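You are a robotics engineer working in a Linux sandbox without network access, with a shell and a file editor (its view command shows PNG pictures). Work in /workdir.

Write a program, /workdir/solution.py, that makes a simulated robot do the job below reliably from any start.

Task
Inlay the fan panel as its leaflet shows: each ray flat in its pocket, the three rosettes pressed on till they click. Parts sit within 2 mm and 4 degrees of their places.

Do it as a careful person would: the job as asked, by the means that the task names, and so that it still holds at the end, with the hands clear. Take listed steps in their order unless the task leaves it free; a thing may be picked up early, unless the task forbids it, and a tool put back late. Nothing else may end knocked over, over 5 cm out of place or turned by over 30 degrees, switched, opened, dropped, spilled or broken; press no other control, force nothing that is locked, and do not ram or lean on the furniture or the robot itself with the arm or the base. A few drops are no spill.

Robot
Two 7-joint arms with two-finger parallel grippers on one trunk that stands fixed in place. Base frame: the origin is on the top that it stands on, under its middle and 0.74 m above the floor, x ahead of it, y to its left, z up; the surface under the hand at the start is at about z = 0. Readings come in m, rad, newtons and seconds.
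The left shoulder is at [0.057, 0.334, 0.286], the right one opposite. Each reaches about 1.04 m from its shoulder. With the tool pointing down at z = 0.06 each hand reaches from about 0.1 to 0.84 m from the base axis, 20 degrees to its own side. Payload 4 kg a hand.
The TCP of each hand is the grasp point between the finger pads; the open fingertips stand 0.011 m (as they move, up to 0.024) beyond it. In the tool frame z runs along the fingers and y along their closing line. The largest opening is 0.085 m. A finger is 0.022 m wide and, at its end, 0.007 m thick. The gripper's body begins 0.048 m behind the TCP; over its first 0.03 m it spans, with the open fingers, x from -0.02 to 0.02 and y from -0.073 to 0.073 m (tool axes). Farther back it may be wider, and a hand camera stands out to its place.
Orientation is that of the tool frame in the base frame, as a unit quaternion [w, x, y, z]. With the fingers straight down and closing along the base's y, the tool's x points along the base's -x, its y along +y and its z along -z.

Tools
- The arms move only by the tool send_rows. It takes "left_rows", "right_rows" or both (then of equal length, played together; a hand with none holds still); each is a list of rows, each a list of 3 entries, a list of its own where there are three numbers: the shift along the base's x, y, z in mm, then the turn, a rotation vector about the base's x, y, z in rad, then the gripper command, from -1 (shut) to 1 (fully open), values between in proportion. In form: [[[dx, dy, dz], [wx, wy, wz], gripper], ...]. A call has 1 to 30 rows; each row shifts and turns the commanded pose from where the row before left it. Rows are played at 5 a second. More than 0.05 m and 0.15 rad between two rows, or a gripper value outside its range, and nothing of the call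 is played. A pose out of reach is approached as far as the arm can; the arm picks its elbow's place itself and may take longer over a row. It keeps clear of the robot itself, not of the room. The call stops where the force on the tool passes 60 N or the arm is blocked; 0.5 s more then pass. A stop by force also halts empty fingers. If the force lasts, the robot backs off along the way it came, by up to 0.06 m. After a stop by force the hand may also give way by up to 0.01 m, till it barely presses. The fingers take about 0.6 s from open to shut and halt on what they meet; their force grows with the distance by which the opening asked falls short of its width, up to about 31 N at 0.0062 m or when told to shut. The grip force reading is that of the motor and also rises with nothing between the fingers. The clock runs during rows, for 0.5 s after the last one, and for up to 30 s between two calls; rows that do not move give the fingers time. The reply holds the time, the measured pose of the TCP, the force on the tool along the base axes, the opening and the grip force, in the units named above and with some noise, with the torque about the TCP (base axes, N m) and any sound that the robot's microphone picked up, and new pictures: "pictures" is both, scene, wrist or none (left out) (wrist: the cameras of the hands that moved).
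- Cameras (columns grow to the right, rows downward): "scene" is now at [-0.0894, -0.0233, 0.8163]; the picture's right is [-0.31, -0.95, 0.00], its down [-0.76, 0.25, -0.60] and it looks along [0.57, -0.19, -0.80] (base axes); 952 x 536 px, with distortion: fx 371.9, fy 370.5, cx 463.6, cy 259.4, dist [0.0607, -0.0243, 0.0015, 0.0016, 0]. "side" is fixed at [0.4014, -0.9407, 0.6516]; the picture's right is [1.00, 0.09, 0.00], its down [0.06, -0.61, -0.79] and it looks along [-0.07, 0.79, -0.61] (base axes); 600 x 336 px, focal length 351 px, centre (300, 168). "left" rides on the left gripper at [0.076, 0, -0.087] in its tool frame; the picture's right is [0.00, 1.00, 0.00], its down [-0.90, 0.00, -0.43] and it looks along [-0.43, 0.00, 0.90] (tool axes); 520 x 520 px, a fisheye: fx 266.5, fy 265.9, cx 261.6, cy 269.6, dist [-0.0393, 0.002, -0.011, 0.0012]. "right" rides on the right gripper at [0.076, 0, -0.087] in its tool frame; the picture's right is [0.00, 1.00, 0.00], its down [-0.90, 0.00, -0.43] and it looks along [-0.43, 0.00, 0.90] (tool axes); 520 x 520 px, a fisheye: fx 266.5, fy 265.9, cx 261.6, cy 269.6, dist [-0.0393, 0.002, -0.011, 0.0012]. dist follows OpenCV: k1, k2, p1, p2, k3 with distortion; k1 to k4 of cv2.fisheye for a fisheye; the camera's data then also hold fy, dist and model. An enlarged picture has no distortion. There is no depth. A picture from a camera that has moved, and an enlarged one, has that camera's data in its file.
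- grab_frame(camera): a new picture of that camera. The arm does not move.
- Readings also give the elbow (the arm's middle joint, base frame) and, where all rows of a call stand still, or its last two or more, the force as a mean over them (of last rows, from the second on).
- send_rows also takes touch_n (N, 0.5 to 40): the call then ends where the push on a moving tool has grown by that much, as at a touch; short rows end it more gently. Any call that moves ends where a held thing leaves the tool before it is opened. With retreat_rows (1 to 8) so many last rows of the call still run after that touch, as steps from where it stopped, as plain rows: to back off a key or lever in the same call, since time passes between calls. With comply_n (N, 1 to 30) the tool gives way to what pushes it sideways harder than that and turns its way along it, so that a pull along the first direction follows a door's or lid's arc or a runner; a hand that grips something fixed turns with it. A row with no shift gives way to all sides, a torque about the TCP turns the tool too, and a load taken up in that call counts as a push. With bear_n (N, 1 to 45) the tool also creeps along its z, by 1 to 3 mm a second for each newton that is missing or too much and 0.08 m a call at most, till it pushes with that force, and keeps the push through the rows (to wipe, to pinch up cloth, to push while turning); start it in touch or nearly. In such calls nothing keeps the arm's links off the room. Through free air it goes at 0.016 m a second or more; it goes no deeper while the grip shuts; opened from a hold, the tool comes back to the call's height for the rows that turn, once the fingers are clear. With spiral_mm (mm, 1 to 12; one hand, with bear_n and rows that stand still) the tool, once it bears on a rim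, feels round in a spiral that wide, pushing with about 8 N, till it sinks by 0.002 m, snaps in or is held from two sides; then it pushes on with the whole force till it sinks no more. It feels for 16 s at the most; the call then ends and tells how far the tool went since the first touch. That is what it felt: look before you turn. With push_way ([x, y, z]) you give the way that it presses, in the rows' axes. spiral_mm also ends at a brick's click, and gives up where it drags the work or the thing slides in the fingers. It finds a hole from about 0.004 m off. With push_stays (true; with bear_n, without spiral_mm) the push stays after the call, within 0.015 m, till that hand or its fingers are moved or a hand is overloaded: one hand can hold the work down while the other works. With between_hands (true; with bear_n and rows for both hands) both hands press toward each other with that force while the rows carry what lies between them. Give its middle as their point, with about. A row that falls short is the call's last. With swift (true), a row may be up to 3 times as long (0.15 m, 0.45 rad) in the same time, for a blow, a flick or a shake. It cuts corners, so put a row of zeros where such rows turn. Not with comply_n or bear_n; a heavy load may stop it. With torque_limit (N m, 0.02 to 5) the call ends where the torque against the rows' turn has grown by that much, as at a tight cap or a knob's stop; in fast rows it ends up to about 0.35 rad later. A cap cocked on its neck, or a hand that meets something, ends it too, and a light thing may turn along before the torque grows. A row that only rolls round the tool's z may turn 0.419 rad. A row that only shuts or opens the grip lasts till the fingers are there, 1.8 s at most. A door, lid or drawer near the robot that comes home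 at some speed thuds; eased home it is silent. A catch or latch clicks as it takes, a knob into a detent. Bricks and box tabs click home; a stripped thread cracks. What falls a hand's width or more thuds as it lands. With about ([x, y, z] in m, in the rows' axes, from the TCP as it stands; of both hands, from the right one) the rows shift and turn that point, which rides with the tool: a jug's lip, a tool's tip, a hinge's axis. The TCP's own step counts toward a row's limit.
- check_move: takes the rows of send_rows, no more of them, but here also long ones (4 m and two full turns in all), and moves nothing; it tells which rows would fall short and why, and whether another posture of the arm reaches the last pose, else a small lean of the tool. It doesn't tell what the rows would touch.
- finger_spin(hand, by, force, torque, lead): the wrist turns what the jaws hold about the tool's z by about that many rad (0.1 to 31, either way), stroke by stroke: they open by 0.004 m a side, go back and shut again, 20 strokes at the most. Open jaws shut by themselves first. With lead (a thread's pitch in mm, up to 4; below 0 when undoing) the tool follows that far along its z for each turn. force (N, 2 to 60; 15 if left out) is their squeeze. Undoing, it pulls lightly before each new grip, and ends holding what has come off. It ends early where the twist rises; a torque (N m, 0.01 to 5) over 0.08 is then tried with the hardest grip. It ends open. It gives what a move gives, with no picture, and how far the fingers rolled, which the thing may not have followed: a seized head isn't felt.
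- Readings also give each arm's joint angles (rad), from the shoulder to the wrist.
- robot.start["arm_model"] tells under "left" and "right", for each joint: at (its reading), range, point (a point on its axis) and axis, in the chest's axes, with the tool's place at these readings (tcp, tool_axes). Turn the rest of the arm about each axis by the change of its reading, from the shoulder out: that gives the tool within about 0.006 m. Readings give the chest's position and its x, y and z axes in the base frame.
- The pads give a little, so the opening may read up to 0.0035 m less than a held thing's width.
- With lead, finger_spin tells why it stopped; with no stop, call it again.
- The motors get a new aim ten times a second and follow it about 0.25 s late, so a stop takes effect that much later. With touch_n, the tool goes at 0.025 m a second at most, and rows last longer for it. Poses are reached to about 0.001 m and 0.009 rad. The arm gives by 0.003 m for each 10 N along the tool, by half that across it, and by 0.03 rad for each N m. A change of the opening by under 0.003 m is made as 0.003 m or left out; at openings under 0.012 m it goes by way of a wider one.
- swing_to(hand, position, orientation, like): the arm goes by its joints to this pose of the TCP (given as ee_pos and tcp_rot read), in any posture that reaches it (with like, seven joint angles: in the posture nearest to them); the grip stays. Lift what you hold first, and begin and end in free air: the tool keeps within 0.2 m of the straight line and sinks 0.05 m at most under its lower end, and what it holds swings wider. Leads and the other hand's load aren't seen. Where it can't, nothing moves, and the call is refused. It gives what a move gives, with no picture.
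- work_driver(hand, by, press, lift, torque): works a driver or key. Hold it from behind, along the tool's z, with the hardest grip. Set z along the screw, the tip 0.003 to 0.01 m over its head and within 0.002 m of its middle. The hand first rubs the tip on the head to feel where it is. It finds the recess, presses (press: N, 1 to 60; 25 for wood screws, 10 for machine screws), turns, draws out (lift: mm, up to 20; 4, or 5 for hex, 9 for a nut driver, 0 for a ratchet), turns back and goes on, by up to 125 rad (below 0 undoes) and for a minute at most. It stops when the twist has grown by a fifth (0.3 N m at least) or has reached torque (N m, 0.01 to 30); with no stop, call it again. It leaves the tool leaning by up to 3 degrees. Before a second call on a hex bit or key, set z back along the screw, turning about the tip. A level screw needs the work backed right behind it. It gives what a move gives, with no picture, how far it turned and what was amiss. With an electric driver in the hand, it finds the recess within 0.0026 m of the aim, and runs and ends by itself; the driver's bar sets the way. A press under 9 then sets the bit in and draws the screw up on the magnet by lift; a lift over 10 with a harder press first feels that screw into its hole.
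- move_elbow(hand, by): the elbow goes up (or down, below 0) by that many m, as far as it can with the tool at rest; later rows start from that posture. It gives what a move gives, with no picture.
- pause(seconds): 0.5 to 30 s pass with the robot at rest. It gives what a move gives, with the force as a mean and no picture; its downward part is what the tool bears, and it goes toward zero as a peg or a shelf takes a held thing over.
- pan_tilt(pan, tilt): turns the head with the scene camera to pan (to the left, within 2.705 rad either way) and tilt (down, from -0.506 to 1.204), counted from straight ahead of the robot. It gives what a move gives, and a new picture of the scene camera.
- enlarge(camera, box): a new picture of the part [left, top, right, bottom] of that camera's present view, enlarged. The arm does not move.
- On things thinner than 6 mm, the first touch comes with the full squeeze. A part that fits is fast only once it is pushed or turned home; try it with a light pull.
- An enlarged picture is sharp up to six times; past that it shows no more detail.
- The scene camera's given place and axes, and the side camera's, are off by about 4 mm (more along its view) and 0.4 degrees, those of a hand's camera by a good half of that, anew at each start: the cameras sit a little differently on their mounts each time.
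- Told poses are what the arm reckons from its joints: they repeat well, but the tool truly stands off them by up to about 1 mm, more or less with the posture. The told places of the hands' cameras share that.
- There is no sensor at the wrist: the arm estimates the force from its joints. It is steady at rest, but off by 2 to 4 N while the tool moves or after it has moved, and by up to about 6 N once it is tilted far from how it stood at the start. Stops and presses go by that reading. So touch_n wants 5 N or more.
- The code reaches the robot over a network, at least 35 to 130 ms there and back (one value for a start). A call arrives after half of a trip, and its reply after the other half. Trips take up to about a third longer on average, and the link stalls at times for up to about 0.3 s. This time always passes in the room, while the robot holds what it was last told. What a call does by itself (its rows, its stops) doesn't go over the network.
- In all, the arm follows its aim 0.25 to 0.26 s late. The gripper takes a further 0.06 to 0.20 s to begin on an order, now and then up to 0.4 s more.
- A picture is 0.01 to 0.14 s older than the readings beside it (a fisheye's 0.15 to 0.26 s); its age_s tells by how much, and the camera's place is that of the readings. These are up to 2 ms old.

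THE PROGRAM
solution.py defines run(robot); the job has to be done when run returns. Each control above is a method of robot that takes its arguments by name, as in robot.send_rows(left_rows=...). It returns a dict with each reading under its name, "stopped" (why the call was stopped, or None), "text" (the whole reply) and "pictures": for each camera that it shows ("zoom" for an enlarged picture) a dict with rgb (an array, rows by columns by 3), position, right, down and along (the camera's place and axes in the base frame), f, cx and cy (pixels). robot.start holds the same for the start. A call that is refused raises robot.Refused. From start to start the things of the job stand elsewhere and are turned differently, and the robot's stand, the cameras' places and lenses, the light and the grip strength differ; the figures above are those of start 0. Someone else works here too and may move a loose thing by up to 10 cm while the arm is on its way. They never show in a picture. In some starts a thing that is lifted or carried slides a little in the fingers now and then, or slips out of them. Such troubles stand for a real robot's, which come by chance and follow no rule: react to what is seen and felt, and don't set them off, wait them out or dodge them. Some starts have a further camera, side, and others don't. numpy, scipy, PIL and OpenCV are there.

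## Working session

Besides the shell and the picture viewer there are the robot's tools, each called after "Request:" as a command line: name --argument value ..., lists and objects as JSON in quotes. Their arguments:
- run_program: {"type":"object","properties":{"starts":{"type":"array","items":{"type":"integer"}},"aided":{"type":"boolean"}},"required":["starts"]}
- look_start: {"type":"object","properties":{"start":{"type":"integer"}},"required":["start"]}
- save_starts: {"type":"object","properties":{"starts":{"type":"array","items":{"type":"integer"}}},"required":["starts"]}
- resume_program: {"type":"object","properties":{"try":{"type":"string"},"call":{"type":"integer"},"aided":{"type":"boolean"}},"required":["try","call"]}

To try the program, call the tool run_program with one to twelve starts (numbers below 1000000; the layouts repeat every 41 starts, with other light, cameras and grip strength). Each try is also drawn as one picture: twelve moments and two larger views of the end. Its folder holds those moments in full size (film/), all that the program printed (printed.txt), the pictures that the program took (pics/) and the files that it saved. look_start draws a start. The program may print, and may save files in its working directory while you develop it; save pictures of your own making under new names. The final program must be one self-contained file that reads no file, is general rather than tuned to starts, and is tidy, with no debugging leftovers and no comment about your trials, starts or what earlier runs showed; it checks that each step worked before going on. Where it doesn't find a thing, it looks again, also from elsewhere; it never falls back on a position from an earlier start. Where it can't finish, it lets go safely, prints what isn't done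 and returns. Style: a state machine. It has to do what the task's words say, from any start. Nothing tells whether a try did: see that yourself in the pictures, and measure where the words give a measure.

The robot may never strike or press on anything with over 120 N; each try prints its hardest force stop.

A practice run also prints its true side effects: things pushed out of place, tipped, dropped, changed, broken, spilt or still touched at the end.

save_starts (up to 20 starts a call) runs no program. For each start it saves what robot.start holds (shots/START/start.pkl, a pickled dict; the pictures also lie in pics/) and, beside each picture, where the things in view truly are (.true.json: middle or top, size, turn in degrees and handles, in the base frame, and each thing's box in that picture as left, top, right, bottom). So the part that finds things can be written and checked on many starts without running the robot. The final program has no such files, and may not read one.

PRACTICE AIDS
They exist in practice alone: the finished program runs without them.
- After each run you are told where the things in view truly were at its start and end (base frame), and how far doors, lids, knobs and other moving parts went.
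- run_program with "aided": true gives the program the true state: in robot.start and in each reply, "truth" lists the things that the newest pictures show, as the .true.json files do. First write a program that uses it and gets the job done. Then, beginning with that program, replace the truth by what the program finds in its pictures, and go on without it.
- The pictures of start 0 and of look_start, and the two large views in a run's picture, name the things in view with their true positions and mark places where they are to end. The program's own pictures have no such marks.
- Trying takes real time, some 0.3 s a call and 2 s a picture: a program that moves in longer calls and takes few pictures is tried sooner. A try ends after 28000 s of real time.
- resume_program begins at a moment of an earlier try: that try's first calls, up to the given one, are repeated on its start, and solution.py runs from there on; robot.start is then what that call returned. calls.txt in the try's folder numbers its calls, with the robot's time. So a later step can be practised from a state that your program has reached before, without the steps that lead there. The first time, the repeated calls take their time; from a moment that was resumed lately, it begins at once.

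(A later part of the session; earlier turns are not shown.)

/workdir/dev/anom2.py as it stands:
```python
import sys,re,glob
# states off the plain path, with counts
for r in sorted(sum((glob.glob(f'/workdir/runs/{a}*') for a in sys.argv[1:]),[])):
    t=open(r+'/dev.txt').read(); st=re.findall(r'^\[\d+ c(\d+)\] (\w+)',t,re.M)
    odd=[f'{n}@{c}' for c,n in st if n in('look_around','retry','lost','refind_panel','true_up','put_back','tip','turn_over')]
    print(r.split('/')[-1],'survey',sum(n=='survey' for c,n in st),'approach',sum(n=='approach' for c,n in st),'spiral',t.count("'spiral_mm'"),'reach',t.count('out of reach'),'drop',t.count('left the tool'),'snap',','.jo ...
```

Request:
run_program --starts '[134,135,136,137,138,139,140,141,142,143,144,145]' --aided true

```text
start 134: the program ran to its end; ended at 566 s after 366 calls; force stops 0; side effects: none; picture: runs/051_start134/film.png
truly, at the start (base frame, m): fan panel middle [0.285, 0.004, 0.021], turned 1.0 degrees; walnut ray middle [0.355, 0.24, 0.021], turned -90.0 degrees; lime ray middle [0.239, -0.319, 0.021], turned 87.0 degrees; cherry ray middle [0.235, 0.24, 0.021], turned -90.0 degrees; lime ray middle [0.415, 0.24, 0.021], turned 90.0 degrees; walnut ray middle [0.409, -0.301, 0.021], turned 137.0 degrees; lime ray middle [0.577, -0.366, 0.012], turned 67.0 degrees; cherry ray middle [0.34, -0.459, 0.021], turned 92.0 degrees; lime ray middle [0.295, 0.24, 0.021], turned 90.0 degrees; walnut ray middle [0.533, 0.301, 0.018], turned 166.0 degrees; large rosette middle [0.226, -0.486, 0.02], turned -122.0 degrees; small rosette middle [0.289, 0.348, 0.02], turned 175.0 degrees; small rosette middle [0.345, 0.36, 0.02], turned -90.0 degrees; fan panel leaflet middle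 [0.626, -0.013, 0.133], turned -92.0 degrees; ray board middle [0.355, 0.285, 0.005], turned -90.0 degrees; duster middle [0.557, 0.492, 0.018], its own corners [[0.616, 0.549, 0.003], [0.659, 0.472, 0.007], [0.42, 0.44, 0.001], [0.588, 0.565, 0.009]], 31% lying open
truly, at the end (base frame, m): fan panel middle [0.285, 0.004, 0.021], turned 1.0 degrees; walnut ray middle [0.187, -0.041, 0.032], turned 170.0 degrees; lime ray middle [0.199, -0.008, 0.032], turned 151.0 degrees; cherry ray middle [0.349, 0.02, 0.032], turned 50.0 degrees; lime ray middle [0.372, -0.006, 0.032], turned 31.0 degrees; walnut ray middle [0.285, 0.043, 0.032], turned 90.0 degrees; lime ray middle [0.251, 0.037, 0.032], turned 111.0 degrees; cherry ray middle [0.221, 0.019, 0.032], turned 130.0 degrees; lime ray middle [0.319, 0.037, 0.032], turned 71.0 degrees; walnut ray middle [0.384, -0.039, 0.032], turned 11.0 degrees; large rosette middle [0.286, -0.057, 0.043], turned -119.0 degrees; small rosette middle [0.444, -0.082, 0.039], turned 136.0 degrees; small rosette middle [0.128, -0.085, 0.039], turned -90.0 degrees; orange t-shirt middle [0.291, 0.527, 0.043], its own corners (two of the hem, then the upper outer ends) [[0.3, 0.433, 0.004], [0.274, 0.537, 0.002], [0.419, 0.447, 0.011], [0.225, 0.462, 0.001]], the middle of its top edge [0.324, 0.637, 0.004], 12% lying open; duster middle [0.557, 0.492, 0.018], its own corners [[0.616, 0.549, 0.003], [0.659, 0.472, 0.007], [0.42, 0.44, 0.001], [0.588, 0.565, 0.009]], 31% lying open; rosette board middle [0.346, -0.377, 0.005], turned -93.0 degrees
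The fan panel is inlaid.

start 135: the program ran to its end; ended at 561 s after 370 calls; force stops 0; side effects: none; picture: runs/051_start135/film.png
truly, at the start (base frame, m): fan panel middle [0.316, -0.037, 0.021], turned -91.0 degrees; walnut ray middle [0.355, 0.24, 0.021], turned -90.0 degrees; lime ray middle [0.245, -0.333, 0.021], turned 90.0 degrees; cherry ray middle [0.227, 0.245, 0.021], turned 80.0 degrees; lime ray middle [0.415, 0.24, 0.021], turned 90.0 degrees; walnut ray middle [0.385, -0.333, 0.021], turned 90.0 degrees; lime ray middle [0.496, -0.354, 0.021], turned -2.0 degrees; cherry ray middle [0.315, -0.333, 0.021], turned -90.0 degrees; lime ray middle [0.295, 0.24, 0.021], turned 90.0 degrees; walnut ray middle [0.475, 0.24, 0.021], turned -90.0 degrees; large rosette middle [0.335, -0.462, 0.02], turned -3.0 degrees; small rosette middle [0.237, 0.358, 0.02], turned 52.0 degrees; small rosette middle [0.355, 0.348, 0.02], turned -59.0 degrees; fan panel leaflet middle [0.62, -0.05, 0.133], turned -90.0 degrees; ray board middle [0.355, 0.285, 0.005], turned -90.0 degrees; rosette board middle [0.355, -0.385, 0.005], turned -90.0 degrees
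truly, at the end (base frame, m): fan panel middle [0.316, -0.037, 0.021], turned -91.0 degrees; walnut ray middle [0.274, 0.062, 0.032], turned 79.0 degrees; lime ray middle [0.348, -0.072, 0.032], turned -21.0 degrees; cherry ray middle [0.333, 0.027, 0.032], turned 39.0 degrees; lime ray middle [0.349, -0.004, 0.032], turned 18.0 degrees; walnut ray middle [0.27, -0.134, 0.032], turned -81.0 degrees; lime ray middle [0.303, -0.123, 0.032], turned -61.0 degrees; cherry ray middle [0.329, -0.101, 0.032], turned -41.0 degrees; lime ray middle [0.307, 0.05, 0.032], turned 59.0 degrees; walnut ray middle [0.354, -0.038, 0.032], turned -1.0 degrees; large rosette middle [0.255, -0.036, 0.043], turned -1.0 degrees; small rosette middle [0.224, -0.193, 0.039], turned 134.0 degrees; small rosette middle [0.231, 0.123, 0.039], turned -46.0 degrees; orange t-shirt middle [0.291, 0.527, 0.043], its own corners (two of the hem, then the upper outer ends) [[0.3, 0.433, 0.004], [0.274, 0.537, 0.002], [0.419, 0.447, 0.011], [0.225, 0.462, 0.001]], the middle of its top edge [0.324, 0.637, 0.004], 12% lying open; duster middle [0.557, 0.492, 0.018], its own corners [[0.616, 0.549, 0.003], [0.659, 0.472, 0.007], [0.42, 0.44, 0.001], [0.587, 0.565, 0.009]], 31% lying open; rosette board middle [0.355, -0.385, 0.005], turned -90.0 degrees
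The fan panel is inlaid.

start 136: the program ran to its end; ended at 547 s after 371 calls; force stops 0; side effects: none; picture: runs/051_start136/film.png
truly, at the start (base frame, m): fan panel middle [0.323, -0.097, 0.021], turned -85.0 degrees; walnut ray middle [0.355, 0.19, 0.021], turned -90.0 degrees; lime ray middle [0.245, -0.383, 0.021], turned 90.0 degrees; cherry ray middle [0.235, 0.19, 0.021], turned -90.0 degrees; lime ray middle [0.415, 0.19, 0.021], turned 90.0 degrees; walnut ray middle [0.421, -0.362, 0.021], turned 144.0 degrees; lime ray middle [0.406, -0.525, 0.021], turned -175.0 degrees; cherry ray middle [0.315, -0.383, 0.021], turned -90.0 degrees; lime ray middle [0.295, 0.19, 0.021], turned 90.0 degrees; walnut ray middle [0.475, 0.19, 0.021], turned -90.0 degrees; large rosette middle [0.27, -0.54, 0.02], turned -173.0 degrees; small rosette middle [0.3, 0.31, 0.02], turned 179.0 degrees; small rosette middle [0.409, 0.301, 0.02], turned 141.0 degrees; fan panel leaflet middle [0.625, -0.097, 0.133], turned -89.0 degrees; ray board middle [0.355, 0.235, 0.005], turned -90.0 degrees; rosette board middle [0.355, -0.435, 0.005], turned -90.0 degrees
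truly, at the end (base frame, m): fan panel middle [0.323, -0.097, 0.021], turned -85.0 degrees; walnut ray middle [0.361, -0.094, 0.032], turned 5.0 degrees; lime ray middle [0.358, -0.128, 0.032], turned -15.0 degrees; cherry ray middle [0.332, -0.032, 0.032], turned 45.0 degrees; lime ray middle [0.352, -0.061, 0.032], turned 26.0 degrees; walnut ray middle [0.27, -0.004, 0.032], turned 85.0 degrees; lime ray middle [0.319, -0.185, 0.032], turned -55.0 degrees; cherry ray middle [0.344, -0.16, 0.032], turned -35.0 degrees; lime ray middle [0.304, -0.013, 0.032], turned 65.0 degrees; walnut ray middle [0.289, -0.2, 0.032], turned -75.0 degrees; large rosette middle [0.262, -0.103, 0.043], turned -175.0 degrees; small rosette middle [0.25, -0.263, 0.039], turned -175.0 degrees; small rosette middle [0.22, 0.052, 0.039], turned 141.0 degrees; orange t-shirt middle [0.291, 0.477, 0.043], its own corners (two of the hem, then the upper outer ends) [[0.3, 0.383, 0.004], [0.274, 0.487, 0.002], [0.419, 0.397, 0.011], [0.225, 0.412, 0.001]], the middle of its top edge [0.324, 0.587, 0.004], 12% lying open; rosette board middle [0.355, -0.435, 0.005], turned -90.0 degrees; duster middle [0.557, 0.442, 0.018], its own corners [[0.616, 0.499, 0.003], [0.659, 0.422, 0.007], [0.42, 0.39, 0.001], [0.588, 0.515, 0.009]], 31% lying open
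The fan panel is inlaid.

start 137: the program ran to its end; ended at 506 s after 349 calls; force stops 0; side effects: none; picture: runs/051_start137/film.png
truly, at the start (base frame, m): fan panel middle [0.311, -0.09, 0.021], turned -89.0 degrees; walnut ray middle [0.355, 0.19, 0.021], turned -90.0 degrees; lime ray middle [0.245, -0.383, 0.021], turned 90.0 degrees; cherry ray middle [0.235, 0.19, 0.021], turned -90.0 degrees; lime ray middle [0.415, 0.19, 0.021], turned 90.0 degrees; walnut ray middle [0.415, -0.34, 0.021], turned -4.0 degrees; lime ray middle [0.499, -0.466, 0.021], turned 135.0 degrees; cherry ray middle [0.315, -0.383, 0.021], turned -90.0 degrees; lime ray middle [0.295, 0.19, 0.021], turned 90.0 degrees; walnut ray middle [0.51, 0.226, 0.021], turned -110.0 degrees; large rosette middle [0.25, -0.531, 0.02], turned 56.0 degrees; small rosette middle [0.255, 0.31, 0.02], turned -90.0 degrees; small rosette middle [0.366, 0.293, 0.02], turned -25.0 degrees; ray board middle [0.355, 0.235, 0.005], turned -90.0 degrees; fan panel leaflet middle [0.629, -0.104, 0.133], turned -89.0 degrees; duster middle [0.557, 0.442, 0.018], its own corners [[0.616, 0.499, 0.003], [0.659, 0.422, 0.007], [0.42, 0.39, 0.001], [0.587, 0.515, 0.009]], 31% lying open
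truly, at the end (base frame, m): fan panel middle [0.312, -0.091, 0.021], turned -89.0 degrees; walnut ray middle [0.27, -0.189, 0.032], turned -79.0 degrees; lime ray middle [0.345, -0.124, 0.032], turned -19.0 degrees; cherry ray middle [0.326, -0.026, 0.032], turned 41.0 degrees; lime ray middle [0.298, -0.004, 0.032], turned 61.0 degrees; walnut ray middle [0.35, -0.089, 0.032], turned 1.0 degrees; lime ray middle [0.302, -0.177, 0.032], turned -59.0 degrees; cherry ray middle [0.328, -0.155, 0.032], turned -39.0 degrees; lime ray middle [0.344, -0.056, 0.032], turned 21.0 degrees; walnut ray middle [0.266, 0.007, 0.032], turned 81.0 degrees; large rosette middle [0.25, -0.092, 0.043], turned 62.0 degrees; small rosette middle [0.227, -0.25, 0.039], turned -89.0 degrees; small rosette middle [0.22, 0.066, 0.039], turned 1.0 degrees; orange t-shirt middle [0.291, 0.477, 0.043], its own corners (two of the hem, then the upper outer ends) [[0.3, 0.383, 0.004], [0.274, 0.487, 0.002], [0.419, 0.397, 0.011], [0.225, 0.412, 0.001]], the middle of its top edge [0.324, 0.587, 0.004], 12% lying open; rosette board middle [0.355, -0.435, 0.005], turned -90.0 degrees; duster middle [0.557, 0.442, 0.018], its own corners [[0.616, 0.499, 0.003], [0.659, 0.422, 0.007], [0.42, 0.39, 0.001], [0.587, 0.515, 0.009]], 31% lying open
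The fan panel is inlaid.

start 138: the program ran to its end; ended at 491 s after 343 calls; force stops 0; side effects: none; picture: runs/051_start138/film.png
truly, at the start (base frame, m): fan panel middle [0.301, 0.008, 0.021], turned -90.0 degrees; walnut ray middle [0.439, 0.401, 0.021], turned 177.0 degrees; lime ray middle [0.245, -0.283, 0.021], turned 90.0 degrees; cherry ray middle [0.233, 0.291, 0.021], turned -89.0 degrees; lime ray middle [0.413, 0.292, 0.021], turned 91.0 degrees; walnut ray middle [0.5, -0.381, 0.021], turned 45.0 degrees; lime ray middle [0.506, -0.275, 0.021], turned -172.0 degrees; cherry ray middle [0.315, -0.283, 0.021], turned -90.0 degrees; lime ray middle [0.293, 0.291, 0.021], turned 91.0 degrees; walnut ray middle [0.473, 0.293, 0.021], turned -89.0 degrees; large rosette middle [0.364, -0.447, 0.02], turned 7.0 degrees; small rosette middle [0.252, 0.411, 0.02], turned -89.0 degrees; small rosette middle [0.318, 0.403, 0.02], turned -140.0 degrees; fan panel leaflet middle [0.62, 0.0, 0.133], turned -90.0 degrees; ray board middle [0.353, 0.337, 0.005], turned -89.0 degrees; orange t-shirt middle [0.291, 0.577, 0.043], its own corners (two of the hem, then the upper outer ends) [[0.3, 0.483, 0.004], [0.274, 0.587, 0.002], [0.419, 0.497, 0.011], [0.225, 0.512, 0.001]], the middle of its top edge [0.324, 0.687, 0.004], 12% lying open
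truly, at the end (base frame, m): fan panel middle [0.301, 0.008, 0.021], turned -90.0 degrees; walnut ray middle [0.257, 0.106, 0.032], turned 80.0 degrees; lime ray middle [0.333, 0.042, 0.032], turned 20.0 degrees; cherry ray middle [0.317, -0.056, 0.032], turned -40.0 degrees; lime ray middle [0.29, 0.094, 0.032], turned 60.0 degrees; walnut ray middle [0.34, 0.008, 0.032], turned 0.0 degrees; lime ray middle [0.29, -0.079, 0.032], turned -60.0 degrees; cherry ray middle [0.316, 0.072, 0.032], turned 40.0 degrees; lime ray middle [0.334, -0.026, 0.032], turned -20.0 degrees; walnut ray middle [0.258, -0.091, 0.032], turned -80.0 degrees; large rosette middle [0.24, 0.008, 0.043], turned 0.0 degrees; small rosette middle [0.212, 0.165, 0.039], turned -135.0 degrees; small rosette middle [0.214, -0.151, 0.039], turned -134.0 degrees; orange t-shirt middle [0.291, 0.577, 0.043], its own corners (two of the hem, then the upper outer ends) [[0.3, 0.483, 0.004], [0.274, 0.587, 0.002], [0.419, 0.497, 0.011], [0.225, 0.512, 0.001]], the middle of its top edge [0.324, 0.687, 0.004], 12% lying open; duster middle [0.557, 0.542, 0.018], its own corners [[0.616, 0.599, 0.003], [0.658, 0.522, 0.007], [0.42, 0.49, 0.001], [0.587, 0.615, 0.009]], 31% lying open; ray board middle [0.353, 0.337, 0.005], turned -89.0 degrees
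The fan panel is inlaid.

start 139: the program ran to its end; ended at 524 s after 343 calls; force stops 0; side effects: none; picture: runs/051_start139/film.png
truly, at the start (base frame, m): fan panel middle [0.308, -0.146, 0.021], turned -90.0 degrees; walnut ray middle [0.355, 0.14, 0.021], turned -90.0 degrees; lime ray middle [0.212, -0.407, 0.021], turned 46.0 degrees; cherry ray middle [0.235, 0.14, 0.021], turned -90.0 degrees; lime ray middle [0.415, 0.14, 0.021], turned 90.0 degrees; walnut ray middle [0.385, -0.433, 0.021], turned 90.0 degrees; lime ray middle [0.516, -0.493, 0.021], turned 178.0 degrees; cherry ray middle [0.315, -0.433, 0.021], turned -90.0 degrees; lime ray middle [0.295, 0.14, 0.021], turned 90.0 degrees; walnut ray middle [0.475, 0.14, 0.021], turned -90.0 degrees; large rosette middle [0.247, -0.611, 0.02], turned 170.0 degrees; small rosette middle [0.255, 0.26, 0.02], turned -90.0 degrees; small rosette middle [0.345, 0.26, 0.02], turned -90.0 degrees; ray board middle [0.355, 0.185, 0.005], turned -90.0 degrees; duster middle [0.557, 0.392, 0.018], its own corners [[0.616, 0.449, 0.003], [0.659, 0.372, 0.007], [0.42, 0.34, 0.001], [0.587, 0.465, 0.009]], 31% lying open; fan panel leaflet middle [0.632, -0.134, 0.133], turned -90.0 degrees
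truly, at the end (base frame, m): fan panel middle [0.308, -0.146, 0.021], turned -90.0 degrees; walnut ray middle [0.265, -0.245, 0.032], turned -80.0 degrees; lime ray middle [0.341, -0.112, 0.032], turned 20.0 degrees; cherry ray middle [0.323, -0.082, 0.032], turned 40.0 degrees; lime ray middle [0.34, -0.18, 0.032], turned -20.0 degrees; walnut ray middle [0.264, -0.048, 0.032], turned 80.0 degrees; lime ray middle [0.297, -0.232, 0.032], turned -60.0 degrees; cherry ray middle [0.323, -0.21, 0.032], turned -40.0 degrees; lime ray middle [0.296, -0.06, 0.032], turned 60.0 degrees; walnut ray middle [0.346, -0.146, 0.032], turned 0.0 degrees; large rosette middle [0.247, -0.146, 0.043], turned -180.0 degrees; small rosette middle [0.22, -0.304, 0.039], turned -45.0 degrees; small rosette middle [0.219, 0.012, 0.039], turned -89.0 degrees; rosette board middle [0.355, -0.485, 0.005], turned -90.0 degrees; orange t-shirt middle [0.291, 0.427, 0.043], its own corners (two of the hem, then the upper outer ends) [[0.3, 0.333, 0.004], [0.274, 0.437, 0.002], [0.419, 0.347, 0.011], [0.225, 0.362, 0.001]], the middle of its top edge [0.324, 0.537, 0.004], 12% lying open; duster middle [0.557, 0.392, 0.018], its own corners [[0.616, 0.449, 0.003], [0.659, 0.372, 0.007], [0.42, 0.34, 0.001], [0.587, 0.465, 0.009]], 31% lying open
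The fan panel is inlaid.

start 140: the program ran to its end; ended at 571 s after 356 calls; force stops 0; side effects: none; picture: runs/051_start140/film.png
truly, at the start (base frame, m): fan panel middle [0.313, -0.053, 0.021], turned -94.0 degrees; walnut ray middle [0.355, 0.24, 0.021], turned -90.0 degrees; lime ray middle [0.245, -0.333, 0.021], turned 90.0 degrees; cherry ray middle [0.235, 0.24, 0.021], turned -90.0 degrees; lime ray middle [0.415, 0.24, 0.021], turned 90.0 degrees; walnut ray middle [0.385, -0.333, 0.021], turned 90.0 degrees; lime ray middle [0.532, -0.369, 0.016], turned -106.0 degrees; cherry ray middle [0.315, -0.333, 0.021], turned -90.0 degrees; lime ray middle [0.295, 0.24, 0.021], turned 90.0 degrees; walnut ray middle [0.526, 0.238, 0.019], turned -152.0 degrees; large rosette middle [0.211, -0.514, 0.019], turned 102.0 degrees; small rosette middle [0.423, 0.361, 0.02], turned 100.0 degrees; small rosette middle [0.323, 0.359, 0.02], turned 82.0 degrees; fan panel leaflet middle [0.62, -0.05, 0.133], turned -90.0 degrees; ray board middle [0.355, 0.285, 0.005], turned -90.0 degrees; rosette board middle [0.355, -0.385, 0.005], turned -90.0 degrees
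truly, at the end (base frame, m): fan panel middle [0.313, -0.053, 0.021], turned -94.0 degrees; walnut ray middle [0.277, 0.048, 0.032], turned 76.0 degrees; lime ray middle [0.342, -0.09, 0.032], turned -24.0 degrees; cherry ray middle [0.333, 0.009, 0.032], turned 36.0 degrees; lime ray middle [0.309, 0.033, 0.032], turned 56.0 degrees; walnut ray middle [0.262, -0.148, 0.032], turned -84.0 degrees; lime ray middle [0.295, -0.139, 0.032], turned -64.0 degrees; cherry ray middle [0.323, -0.118, 0.032], turned -44.0 degrees; lime ray middle [0.348, -0.022, 0.032], turned 16.0 degrees; walnut ray middle [0.351, -0.057, 0.032], turned -4.0 degrees; large rosette middle [0.252, -0.049, 0.043], turned 86.0 degrees; small rosette middle [0.213, -0.204, 0.039], turned 86.0 degrees; small rosette middle [0.237, 0.111, 0.039], turned 86.0 degrees; orange t-shirt middle [0.291, 0.527, 0.043], its own corners (two of the hem, then the upper outer ends) [[0.3, 0.433, 0.004], [0.274, 0.537, 0.002], [0.419, 0.447, 0.011], [0.225, 0.462, 0.001]], the middle of its top edge [0.324, 0.637, 0.004], 12% lying open; duster middle [0.557, 0.492, 0.018], its own corners [[0.616, 0.549, 0.003], [0.659, 0.472, 0.007], [0.42, 0.44, 0.001], [0.587, 0.565, 0.009]], 31% lying open; rosette board middle [0.355, -0.385, 0.005], turned -90.0 degrees
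The fan panel is inlaid.

start 141: the program ran to its end; ended at 552 s after 366 calls; force stops 0; side effects: none; picture: runs/051_start141/film.png
truly, at the start (base frame, m): fan panel middle [0.313, -0.002, 0.021], turned -90.0 degrees; walnut ray middle [0.355, 0.29, 0.021], turned -90.0 degrees; lime ray middle [0.245, -0.283, 0.021], turned 90.0 degrees; cherry ray middle [0.235, 0.29, 0.021], turned -90.0 degrees; lime ray middle [0.415, 0.29, 0.021], turned 90.0 degrees; walnut ray middle [0.382, -0.413, 0.021], turned 96.0 degrees; lime ray middle [0.497, -0.313, 0.021], turned -95.0 degrees; cherry ray middle [0.315, -0.283, 0.021], turned -90.0 degrees; lime ray middle [0.295, 0.29, 0.021], turned 90.0 degrees; walnut ray middle [0.475, 0.29, 0.021], turned -90.0 degrees; large rosette middle [0.208, -0.431, 0.02], turned 159.0 degrees; small rosette middle [0.255, 0.41, 0.02], turned -90.0 degrees; small rosette middle [0.345, 0.41, 0.02], turned -90.0 degrees; duster middle [0.557, 0.542, 0.018], its own corners [[0.616, 0.599, 0.003], [0.659, 0.522, 0.007], [0.42, 0.49, 0.001], [0.588, 0.615, 0.009]], 31% lying open; fan panel leaflet middle [0.625, 0.081, 0.133], turned -90.0 degrees; orange t-shirt middle [0.291, 0.577, 0.043], its own corners (two of the hem, then the upper outer ends) [[0.3, 0.483, 0.004], [0.274, 0.587, 0.002], [0.419, 0.497, 0.011], [0.225, 0.512, 0.001]], the middle of its top edge [0.324, 0.687, 0.004], 12% lying open
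truly, at the end (base frame, m): fan panel middle [0.313, -0.001, 0.021], turned -89.0 degrees; walnut ray middle [0.351, -0.001, 0.032], turned 1.0 degrees; lime ray middle [0.345, 0.033, 0.032], turned 21.0 degrees; cherry ray middle [0.329, -0.066, 0.032], turned -39.0 degrees; lime ray middle [0.301, 0.085, 0.032], turned 61.0 degrees; walnut ray middle [0.27, -0.1, 0.032], turned -79.0 degrees; lime ray middle [0.302, -0.088, 0.032], turned -60.0 degrees; cherry ray middle [0.327, 0.063, 0.032], turned 41.0 degrees; lime ray middle [0.346, -0.035, 0.032], turned -19.0 degrees; walnut ray middle [0.268, 0.097, 0.032], turned 80.0 degrees; large rosette middle [0.252, -0.002, 0.043], turned -179.0 degrees; small rosette middle [0.226, -0.16, 0.039], turned -89.0 degrees; small rosette middle [0.223, 0.156, 0.039], turned -89.0 degrees; orange t-shirt middle [0.291, 0.577, 0.043], its own corners (two of the hem, then the upper outer ends) [[0.3, 0.483, 0.004], [0.274, 0.587, 0.002], [0.419, 0.497, 0.011], [0.225, 0.512, 0.001]], the middle of its top edge [0.324, 0.687, 0.004], 12% lying open; duster middle [0.557, 0.542, 0.018], its own corners [[0.616, 0.599, 0.003], [0.659, 0.522, 0.007], [0.42, 0.49, 0.001], [0.588, 0.615, 0.009]], 31% lying open; ray board middle [0.355, 0.335, 0.005], turned -90.0 degrees
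The fan panel is inlaid.

start 142: the program ran to its end; ended at 556 s after 371 calls; force stops 0; side effects: none; picture: runs/051_start142/film.png
truly, at the start (base frame, m): fan panel middle [0.33, -0.096, 0.021], turned -91.0 degrees; walnut ray middle [0.355, 0.19, 0.021], turned -90.0 degrees; lime ray middle [0.245, -0.383, 0.021], turned 90.0 degrees; cherry ray middle [0.235, 0.19, 0.021], turned -90.0 degrees; lime ray middle [0.415, 0.19, 0.021], turned 90.0 degrees; walnut ray middle [0.405, -0.521, 0.021], turned -159.0 degrees; lime ray middle [0.56, -0.377, 0.016], turned -145.0 degrees; cherry ray middle [0.315, -0.383, 0.021], turned -90.0 degrees; lime ray middle [0.295, 0.19, 0.021], turned 90.0 degrees; walnut ray middle [0.475, 0.19, 0.021], turned -90.0 degrees; large rosette middle [0.196, -0.547, 0.02], turned 70.0 degrees; small rosette middle [0.255, 0.31, 0.02], turned -90.0 degrees; small rosette middle [0.34, 0.292, 0.02], turned 15.0 degrees; fan panel leaflet middle [0.62, -0.1, 0.133], turned -90.0 degrees; duster middle [0.557, 0.442, 0.018], its own corners [[0.616, 0.499, 0.003], [0.659, 0.422, 0.007], [0.42, 0.39, 0.001], [0.588, 0.515, 0.009]], 31% lying open; ray board middle [0.355, 0.235, 0.005], turned -90.0 degrees
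truly, at the end (base frame, m): fan panel middle [0.33, -0.096, 0.021], turned -91.0 degrees; walnut ray middle [0.284, -0.193, 0.032], turned -81.0 degrees; lime ray middle [0.363, -0.063, 0.032], turned 19.0 degrees; cherry ray middle [0.347, -0.032, 0.032], turned 39.0 degrees; lime ray middle [0.321, -0.009, 0.032], turned 59.0 degrees; walnut ray middle [0.368, -0.097, 0.032], turned -1.0 degrees; lime ray middle [0.317, -0.182, 0.032], turned -61.0 degrees; cherry ray middle [0.344, -0.161, 0.032], turned -41.0 degrees; lime ray middle [0.362, -0.131, 0.032], turned -21.0 degrees; walnut ray middle [0.289, 0.003, 0.032], turned 78.0 degrees; large rosette middle [0.269, -0.095, 0.043], turned 28.0 degrees; small rosette middle [0.238, -0.252, 0.039], turned -47.0 degrees; small rosette middle [0.246, 0.064, 0.039], turned -1.0 degrees; orange t-shirt middle [0.291, 0.477, 0.043], its own corners (two of the hem, then the upper outer ends) [[0.3, 0.383, 0.004], [0.274, 0.487, 0.002], [0.419, 0.397, 0.011], [0.225, 0.412, 0.001]], the middle of its top edge [0.324, 0.587, 0.004], 12% lying open; rosette board middle [0.355, -0.435, 0.005], turned -90.0 degrees; duster middle [0.557, 0.442, 0.018], its own corners [[0.616, 0.499, 0.003], [0.659, 0.422, 0.007], [0.42, 0.39, 0.001], [0.588, 0.515, 0.009]], 31% lying open
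The fan panel is inlaid.

start 143: the program ran to its end; ended at 576 s after 353 calls; force stops 0; side effects: none; picture: runs/051_start143/film.png
truly, at the start (base frame, m): fan panel middle [0.251, -0.002, 0.021], turned 96.0 degrees; walnut ray middle [0.305, 0.29, 0.021], turned -90.0 degrees; lime ray middle [0.195, -0.283, 0.021], turned 90.0 degrees; cherry ray middle [0.185, 0.29, 0.021], turned -90.0 degrees; lime ray middle [0.365, 0.29, 0.021], turned 90.0 degrees; walnut ray middle [0.556, -0.283, 0.012], turned 75.0 degrees; lime ray middle [0.334, -0.383, 0.021], turned -83.0 degrees; cherry ray middle [0.265, -0.283, 0.021], turned -90.0 degrees; lime ray middle [0.245, 0.29, 0.021], turned 90.0 degrees; walnut ray middle [0.425, 0.29, 0.021], turned -90.0 degrees; large rosette middle [0.191, -0.42, 0.02], turned -78.0 degrees; small rosette middle [0.205, 0.41, 0.02], turned -90.0 degrees; small rosette middle [0.316, 0.41, 0.02], turned 34.0 degrees; fan panel leaflet middle [0.582, 0.019, 0.133], turned -90.0 degrees; ray board middle [0.305, 0.335, 0.005], turned -90.0 degrees; duster middle [0.507, 0.542, 0.018], its own corners [[0.566, 0.599, 0.003], [0.608, 0.522, 0.007], [0.37, 0.49, 0.001], [0.537, 0.615, 0.009]], 31% lying open
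truly, at the end (base frame, m): fan panel middle [0.251, -0.002, 0.021], turned 96.0 degrees; walnut ray middle [0.305, -0.095, 0.032], turned -94.0 degrees; lime ray middle [0.222, -0.039, 0.032], turned -154.0 degrees; cherry ray middle [0.229, 0.061, 0.032], turned 146.0 degrees; lime ray middle [0.215, 0.029, 0.032], turned 166.0 degrees; walnut ray middle [0.285, 0.1, 0.032], turned 106.0 degrees; lime ray middle [0.271, -0.086, 0.032], turned -114.0 degrees; cherry ray middle [0.243, -0.068, 0.032], turned -134.0 degrees; lime ray middle [0.253, 0.085, 0.032], turned 126.0 degrees; walnut ray middle [0.213, -0.006, 0.032], turned -174.0 degrees; large rosette middle [0.312, 0.005, 0.043], turned -24.0 degrees; small rosette middle [0.356, -0.15, 0.039], turned -84.0 degrees; small rosette middle [0.322, 0.165, 0.039], turned 6.0 degrees; duster middle [0.507, 0.542, 0.018], its own corners [[0.566, 0.599, 0.003], [0.608, 0.522, 0.007], [0.37, 0.49, 0.001], [0.537, 0.615, 0.009]], 31% lying open; orange t-shirt middle [0.241, 0.577, 0.043], its own corners (two of the hem, then the upper outer ends) [[0.25, 0.483, 0.004], [0.224, 0.587, 0.002], [0.369, 0.497, 0.011], [0.175, 0.512, 0.001]], the middle of its top edge [0.274, 0.687, 0.004], 12% lying open; rosette board middle [0.305, -0.335, 0.005], turned -90.0 degrees
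The fan panel is inlaid.

start 144: the program ran to its end; ended at 533 s after 356 calls; force stops 0; side effects: none; picture: runs/051_start144/film.png
truly, at the start (base frame, m): fan panel middle [0.305, -0.097, 0.021], turned -90.0 degrees; walnut ray middle [0.355, 0.19, 0.021], turned -90.0 degrees; lime ray middle [0.245, -0.383, 0.021], turned 90.0 degrees; cherry ray middle [0.235, 0.19, 0.021], turned -90.0 degrees; lime ray middle [0.415, 0.19, 0.021], turned 90.0 degrees; walnut ray middle [0.385, -0.383, 0.021], turned 90.0 degrees; lime ray middle [0.487, -0.471, 0.021], turned -134.0 degrees; cherry ray middle [0.315, -0.383, 0.021], turned -90.0 degrees; lime ray middle [0.295, 0.19, 0.021], turned 90.0 degrees; walnut ray middle [0.503, 0.227, 0.021], turned -64.0 degrees; large rosette middle [0.256, -0.546, 0.02], turned -79.0 degrees; small rosette middle [0.261, 0.295, 0.02], turned 115.0 degrees; small rosette middle [0.412, 0.314, 0.02], turned -178.0 degrees; fan panel leaflet middle [0.631, -0.088, 0.133], turned -91.0 degrees; ray board middle [0.355, 0.235, 0.005], turned -90.0 degrees; rosette board middle [0.355, -0.435, 0.005], turned -90.0 degrees
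truly, at the end (base frame, m): fan panel middle [0.305, -0.097, 0.021], turned -90.0 degrees; walnut ray middle [0.343, -0.097, 0.032], turned 0.0 degrees; lime ray middle [0.337, -0.132, 0.032], turned -20.0 degrees; cherry ray middle [0.32, -0.033, 0.032], turned 40.0 degrees; lime ray middle [0.293, -0.012, 0.032], turned 60.0 degrees; walnut ray middle [0.261, -0.196, 0.032], turned -80.0 degrees; lime ray middle [0.293, -0.184, 0.032], turned -60.0 degrees; cherry ray middle [0.32, -0.162, 0.032], turned -40.0 degrees; lime ray middle [0.338, -0.063, 0.032], turned 20.0 degrees; walnut ray middle [0.261, 0.001, 0.032], turned 80.0 degrees; large rosette middle [0.244, -0.097, 0.043], turned -90.0 degrees; small rosette middle [0.217, -0.255, 0.039], turned 135.0 degrees; small rosette middle [0.217, 0.061, 0.039], turned 180.0 degrees; orange t-shirt middle [0.291, 0.477, 0.043], its own corners (two of the hem, then the upper outer ends) [[0.3, 0.383, 0.004], [0.274, 0.487, 0.002], [0.419, 0.397, 0.011], [0.225, 0.412, 0.001]], the middle of its top edge [0.324, 0.587, 0.004], 12% lying open; rosette board middle [0.355, -0.435, 0.005], turned -90.0 degrees; duster middle [0.557, 0.442, 0.018], its own corners [[0.616, 0.499, 0.003], [0.659, 0.422, 0.007], [0.42, 0.39, 0.001], [0.587, 0.515, 0.009]], 31% lying open
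The fan panel is inlaid.

start 145: the program ran to its end; ended at 567 s after 364 calls; force stops 0; side effects: none; picture: runs/051_start145/film.png
truly, at the start (base frame, m): fan panel middle [0.327, -0.04, 0.021], turned -91.0 degrees; walnut ray middle [0.355, 0.24, 0.021], turned -90.0 degrees; lime ray middle [0.245, -0.333, 0.021], turned 90.0 degrees; cherry ray middle [0.235, 0.24, 0.021], turned -90.0 degrees; lime ray middle [0.415, 0.24, 0.021], turned 90.0 degrees; walnut ray middle [0.445, -0.314, 0.021], turned 53.0 degrees; lime ray middle [0.481, -0.455, 0.021], turned 170.0 degrees; cherry ray middle [0.315, -0.333, 0.021], turned -90.0 degrees; lime ray middle [0.295, 0.24, 0.021], turned 90.0 degrees; walnut ray middle [0.528, 0.245, 0.019], turned 178.0 degrees; large rosette middle [0.332, -0.496, 0.02], turned 100.0 degrees; small rosette middle [0.255, 0.36, 0.02], turned -90.0 degrees; small rosette middle [0.345, 0.36, 0.02], turned -90.0 degrees; fan panel leaflet middle [0.62, -0.05, 0.133], turned -90.0 degrees; ray board middle [0.355, 0.285, 0.005], turned -90.0 degrees; rosette board middle [0.355, -0.385, 0.005], turned -90.0 degrees
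truly, at the end (base frame, m): fan panel middle [0.327, -0.04, 0.021], turned -91.0 degrees; walnut ray middle [0.365, -0.04, 0.032], turned -1.0 degrees; lime ray middle [0.359, -0.074, 0.032], turned -21.0 degrees; cherry ray middle [0.343, 0.024, 0.032], turned 39.0 degrees; lime ray middle [0.317, 0.047, 0.032], turned 59.0 degrees; walnut ray middle [0.281, -0.137, 0.032], turned -81.0 degrees; lime ray middle [0.314, -0.126, 0.032], turned -61.0 degrees; cherry ray middle [0.341, -0.104, 0.032], turned -41.0 degrees; lime ray middle [0.36, -0.006, 0.032], turned 19.0 degrees; walnut ray middle [0.285, 0.059, 0.032], turned 79.0 degrees; large rosette middle [0.266, -0.039, 0.043], turned 89.0 degrees; small rosette middle [0.236, -0.196, 0.039], turned -91.0 degrees; small rosette middle [0.241, 0.12, 0.039], turned -91.0 degrees; orange t-shirt middle [0.291, 0.527, 0.043], its own corners (two of the hem, then the upper outer ends) [[0.3, 0.433, 0.004], [0.274, 0.537, 0.002], [0.419, 0.447, 0.011], [0.225, 0.462, 0.001]], the middle of its top edge [0.324, 0.637, 0.004], 12% lying open; duster middle [0.557, 0.492, 0.018], its own corners [[0.616, 0.549, 0.003], [0.659, 0.472, 0.007], [0.42, 0.44, 0.001], [0.587, 0.565, 0.009]], 31% lying open; rosette board middle [0.355, -0.385, 0.005], turned -90.0 degrees
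The fan panel is inlaid.
```

```bash
cd /workdir && python3 dev/anom2.py 051
```

```text
051_start134 survey 1 approach 14 spiral 1 reach 0 drop 0 snap 26,22,22 look_around@200
051_start135 survey 1 approach 14 spiral 0 reach 0 drop 0 snap 26,22,22 look_around@104
051_start136 survey 1 approach 14 spiral 0 reach 0 drop 2 snap 26,22,22 lost@63 look_around@63 retry@205 lost@258 look_around@258
051_start137 survey 1 approach 12 spiral 0 reach 0 drop 0 snap 26,22,22
051_start138 survey 1 approach 12 spiral 1 reach 0 drop 0 snap 26,22,18
051_start139 survey 1 approach 12 spiral 0 reach 0 drop 0 snap 26,22,22
051_start140 survey 1 approach 12 spiral 0 reach 0 drop 0 snap 26,22,22
051_start141 survey 1 approach 13 spiral 0 reach 0 drop 1 snap 26,22,18 lost@276 look_around@276 retry@289
051_start142 survey 1 approach 13 spiral 1 reach 0 drop 0 snap 26,26,22 look_around@34 true_up@354
051_start143 survey 1 approach 13 spiral 0 reach 0 drop 0 snap 26,22,18 look_around@139
051_start144 survey 1 approach 13 spiral 0 reach 0 drop 0 snap 26,22,22 look_around@298
051_start145 survey 1 approach 13 spiral 0 reach 0 drop 0 snap 26,22,22 retry@74 look_around@306
```

```bash
cd /workdir && ls runs/049_start200 runs/049_start200/film; cat runs/049_start200/printed.txt | cut -c1-300; cat dev/anom2.py
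```

```text
runs/049_start200:
calls.txt
film
film.png
pics
printed.txt
solution.py

runs/049_start200/film:
00_0s.png
01_27s.png
02_55s.png
03_84s.png
04_109s.png
05_136s.png
06_181s.png
07_230s.png
08_286s.png
09_354s.png
10_446s.png
11_541s.png
The fan panel is inlaid.
import sys,re,glob
# states off the plain path, with counts
for r in sorted(sum((glob.glob(f'/workdir/runs/{a}*') for a in sys.argv[1:]),[])):
    t=open(r+'/dev.txt').read(); st=re.findall(r'^\[\d+ c(\d+)\] (\w+)',t,re.M)
    odd=[f'{n}@{c}' for c,n in st if n in('look_around','retry','lost','refind_panel','true_up','put_back','tip','turn_over')]
    print(r.split('/')[-1],'survey',sum(n=='survey' for c,n in st),'approach',sum(n=='approach' for c,n in st),'spiral',t.count("'spiral_mm'"),'reach',t.count('out of reach'),'drop',t.count('left the tool'),'snap',','.join(re.findall(r"'bear_n': (\d+).*snap",t)),*odd,*re.findall(r'^(?:Stopping|Not done|Traceback).*',t,re.M))
```

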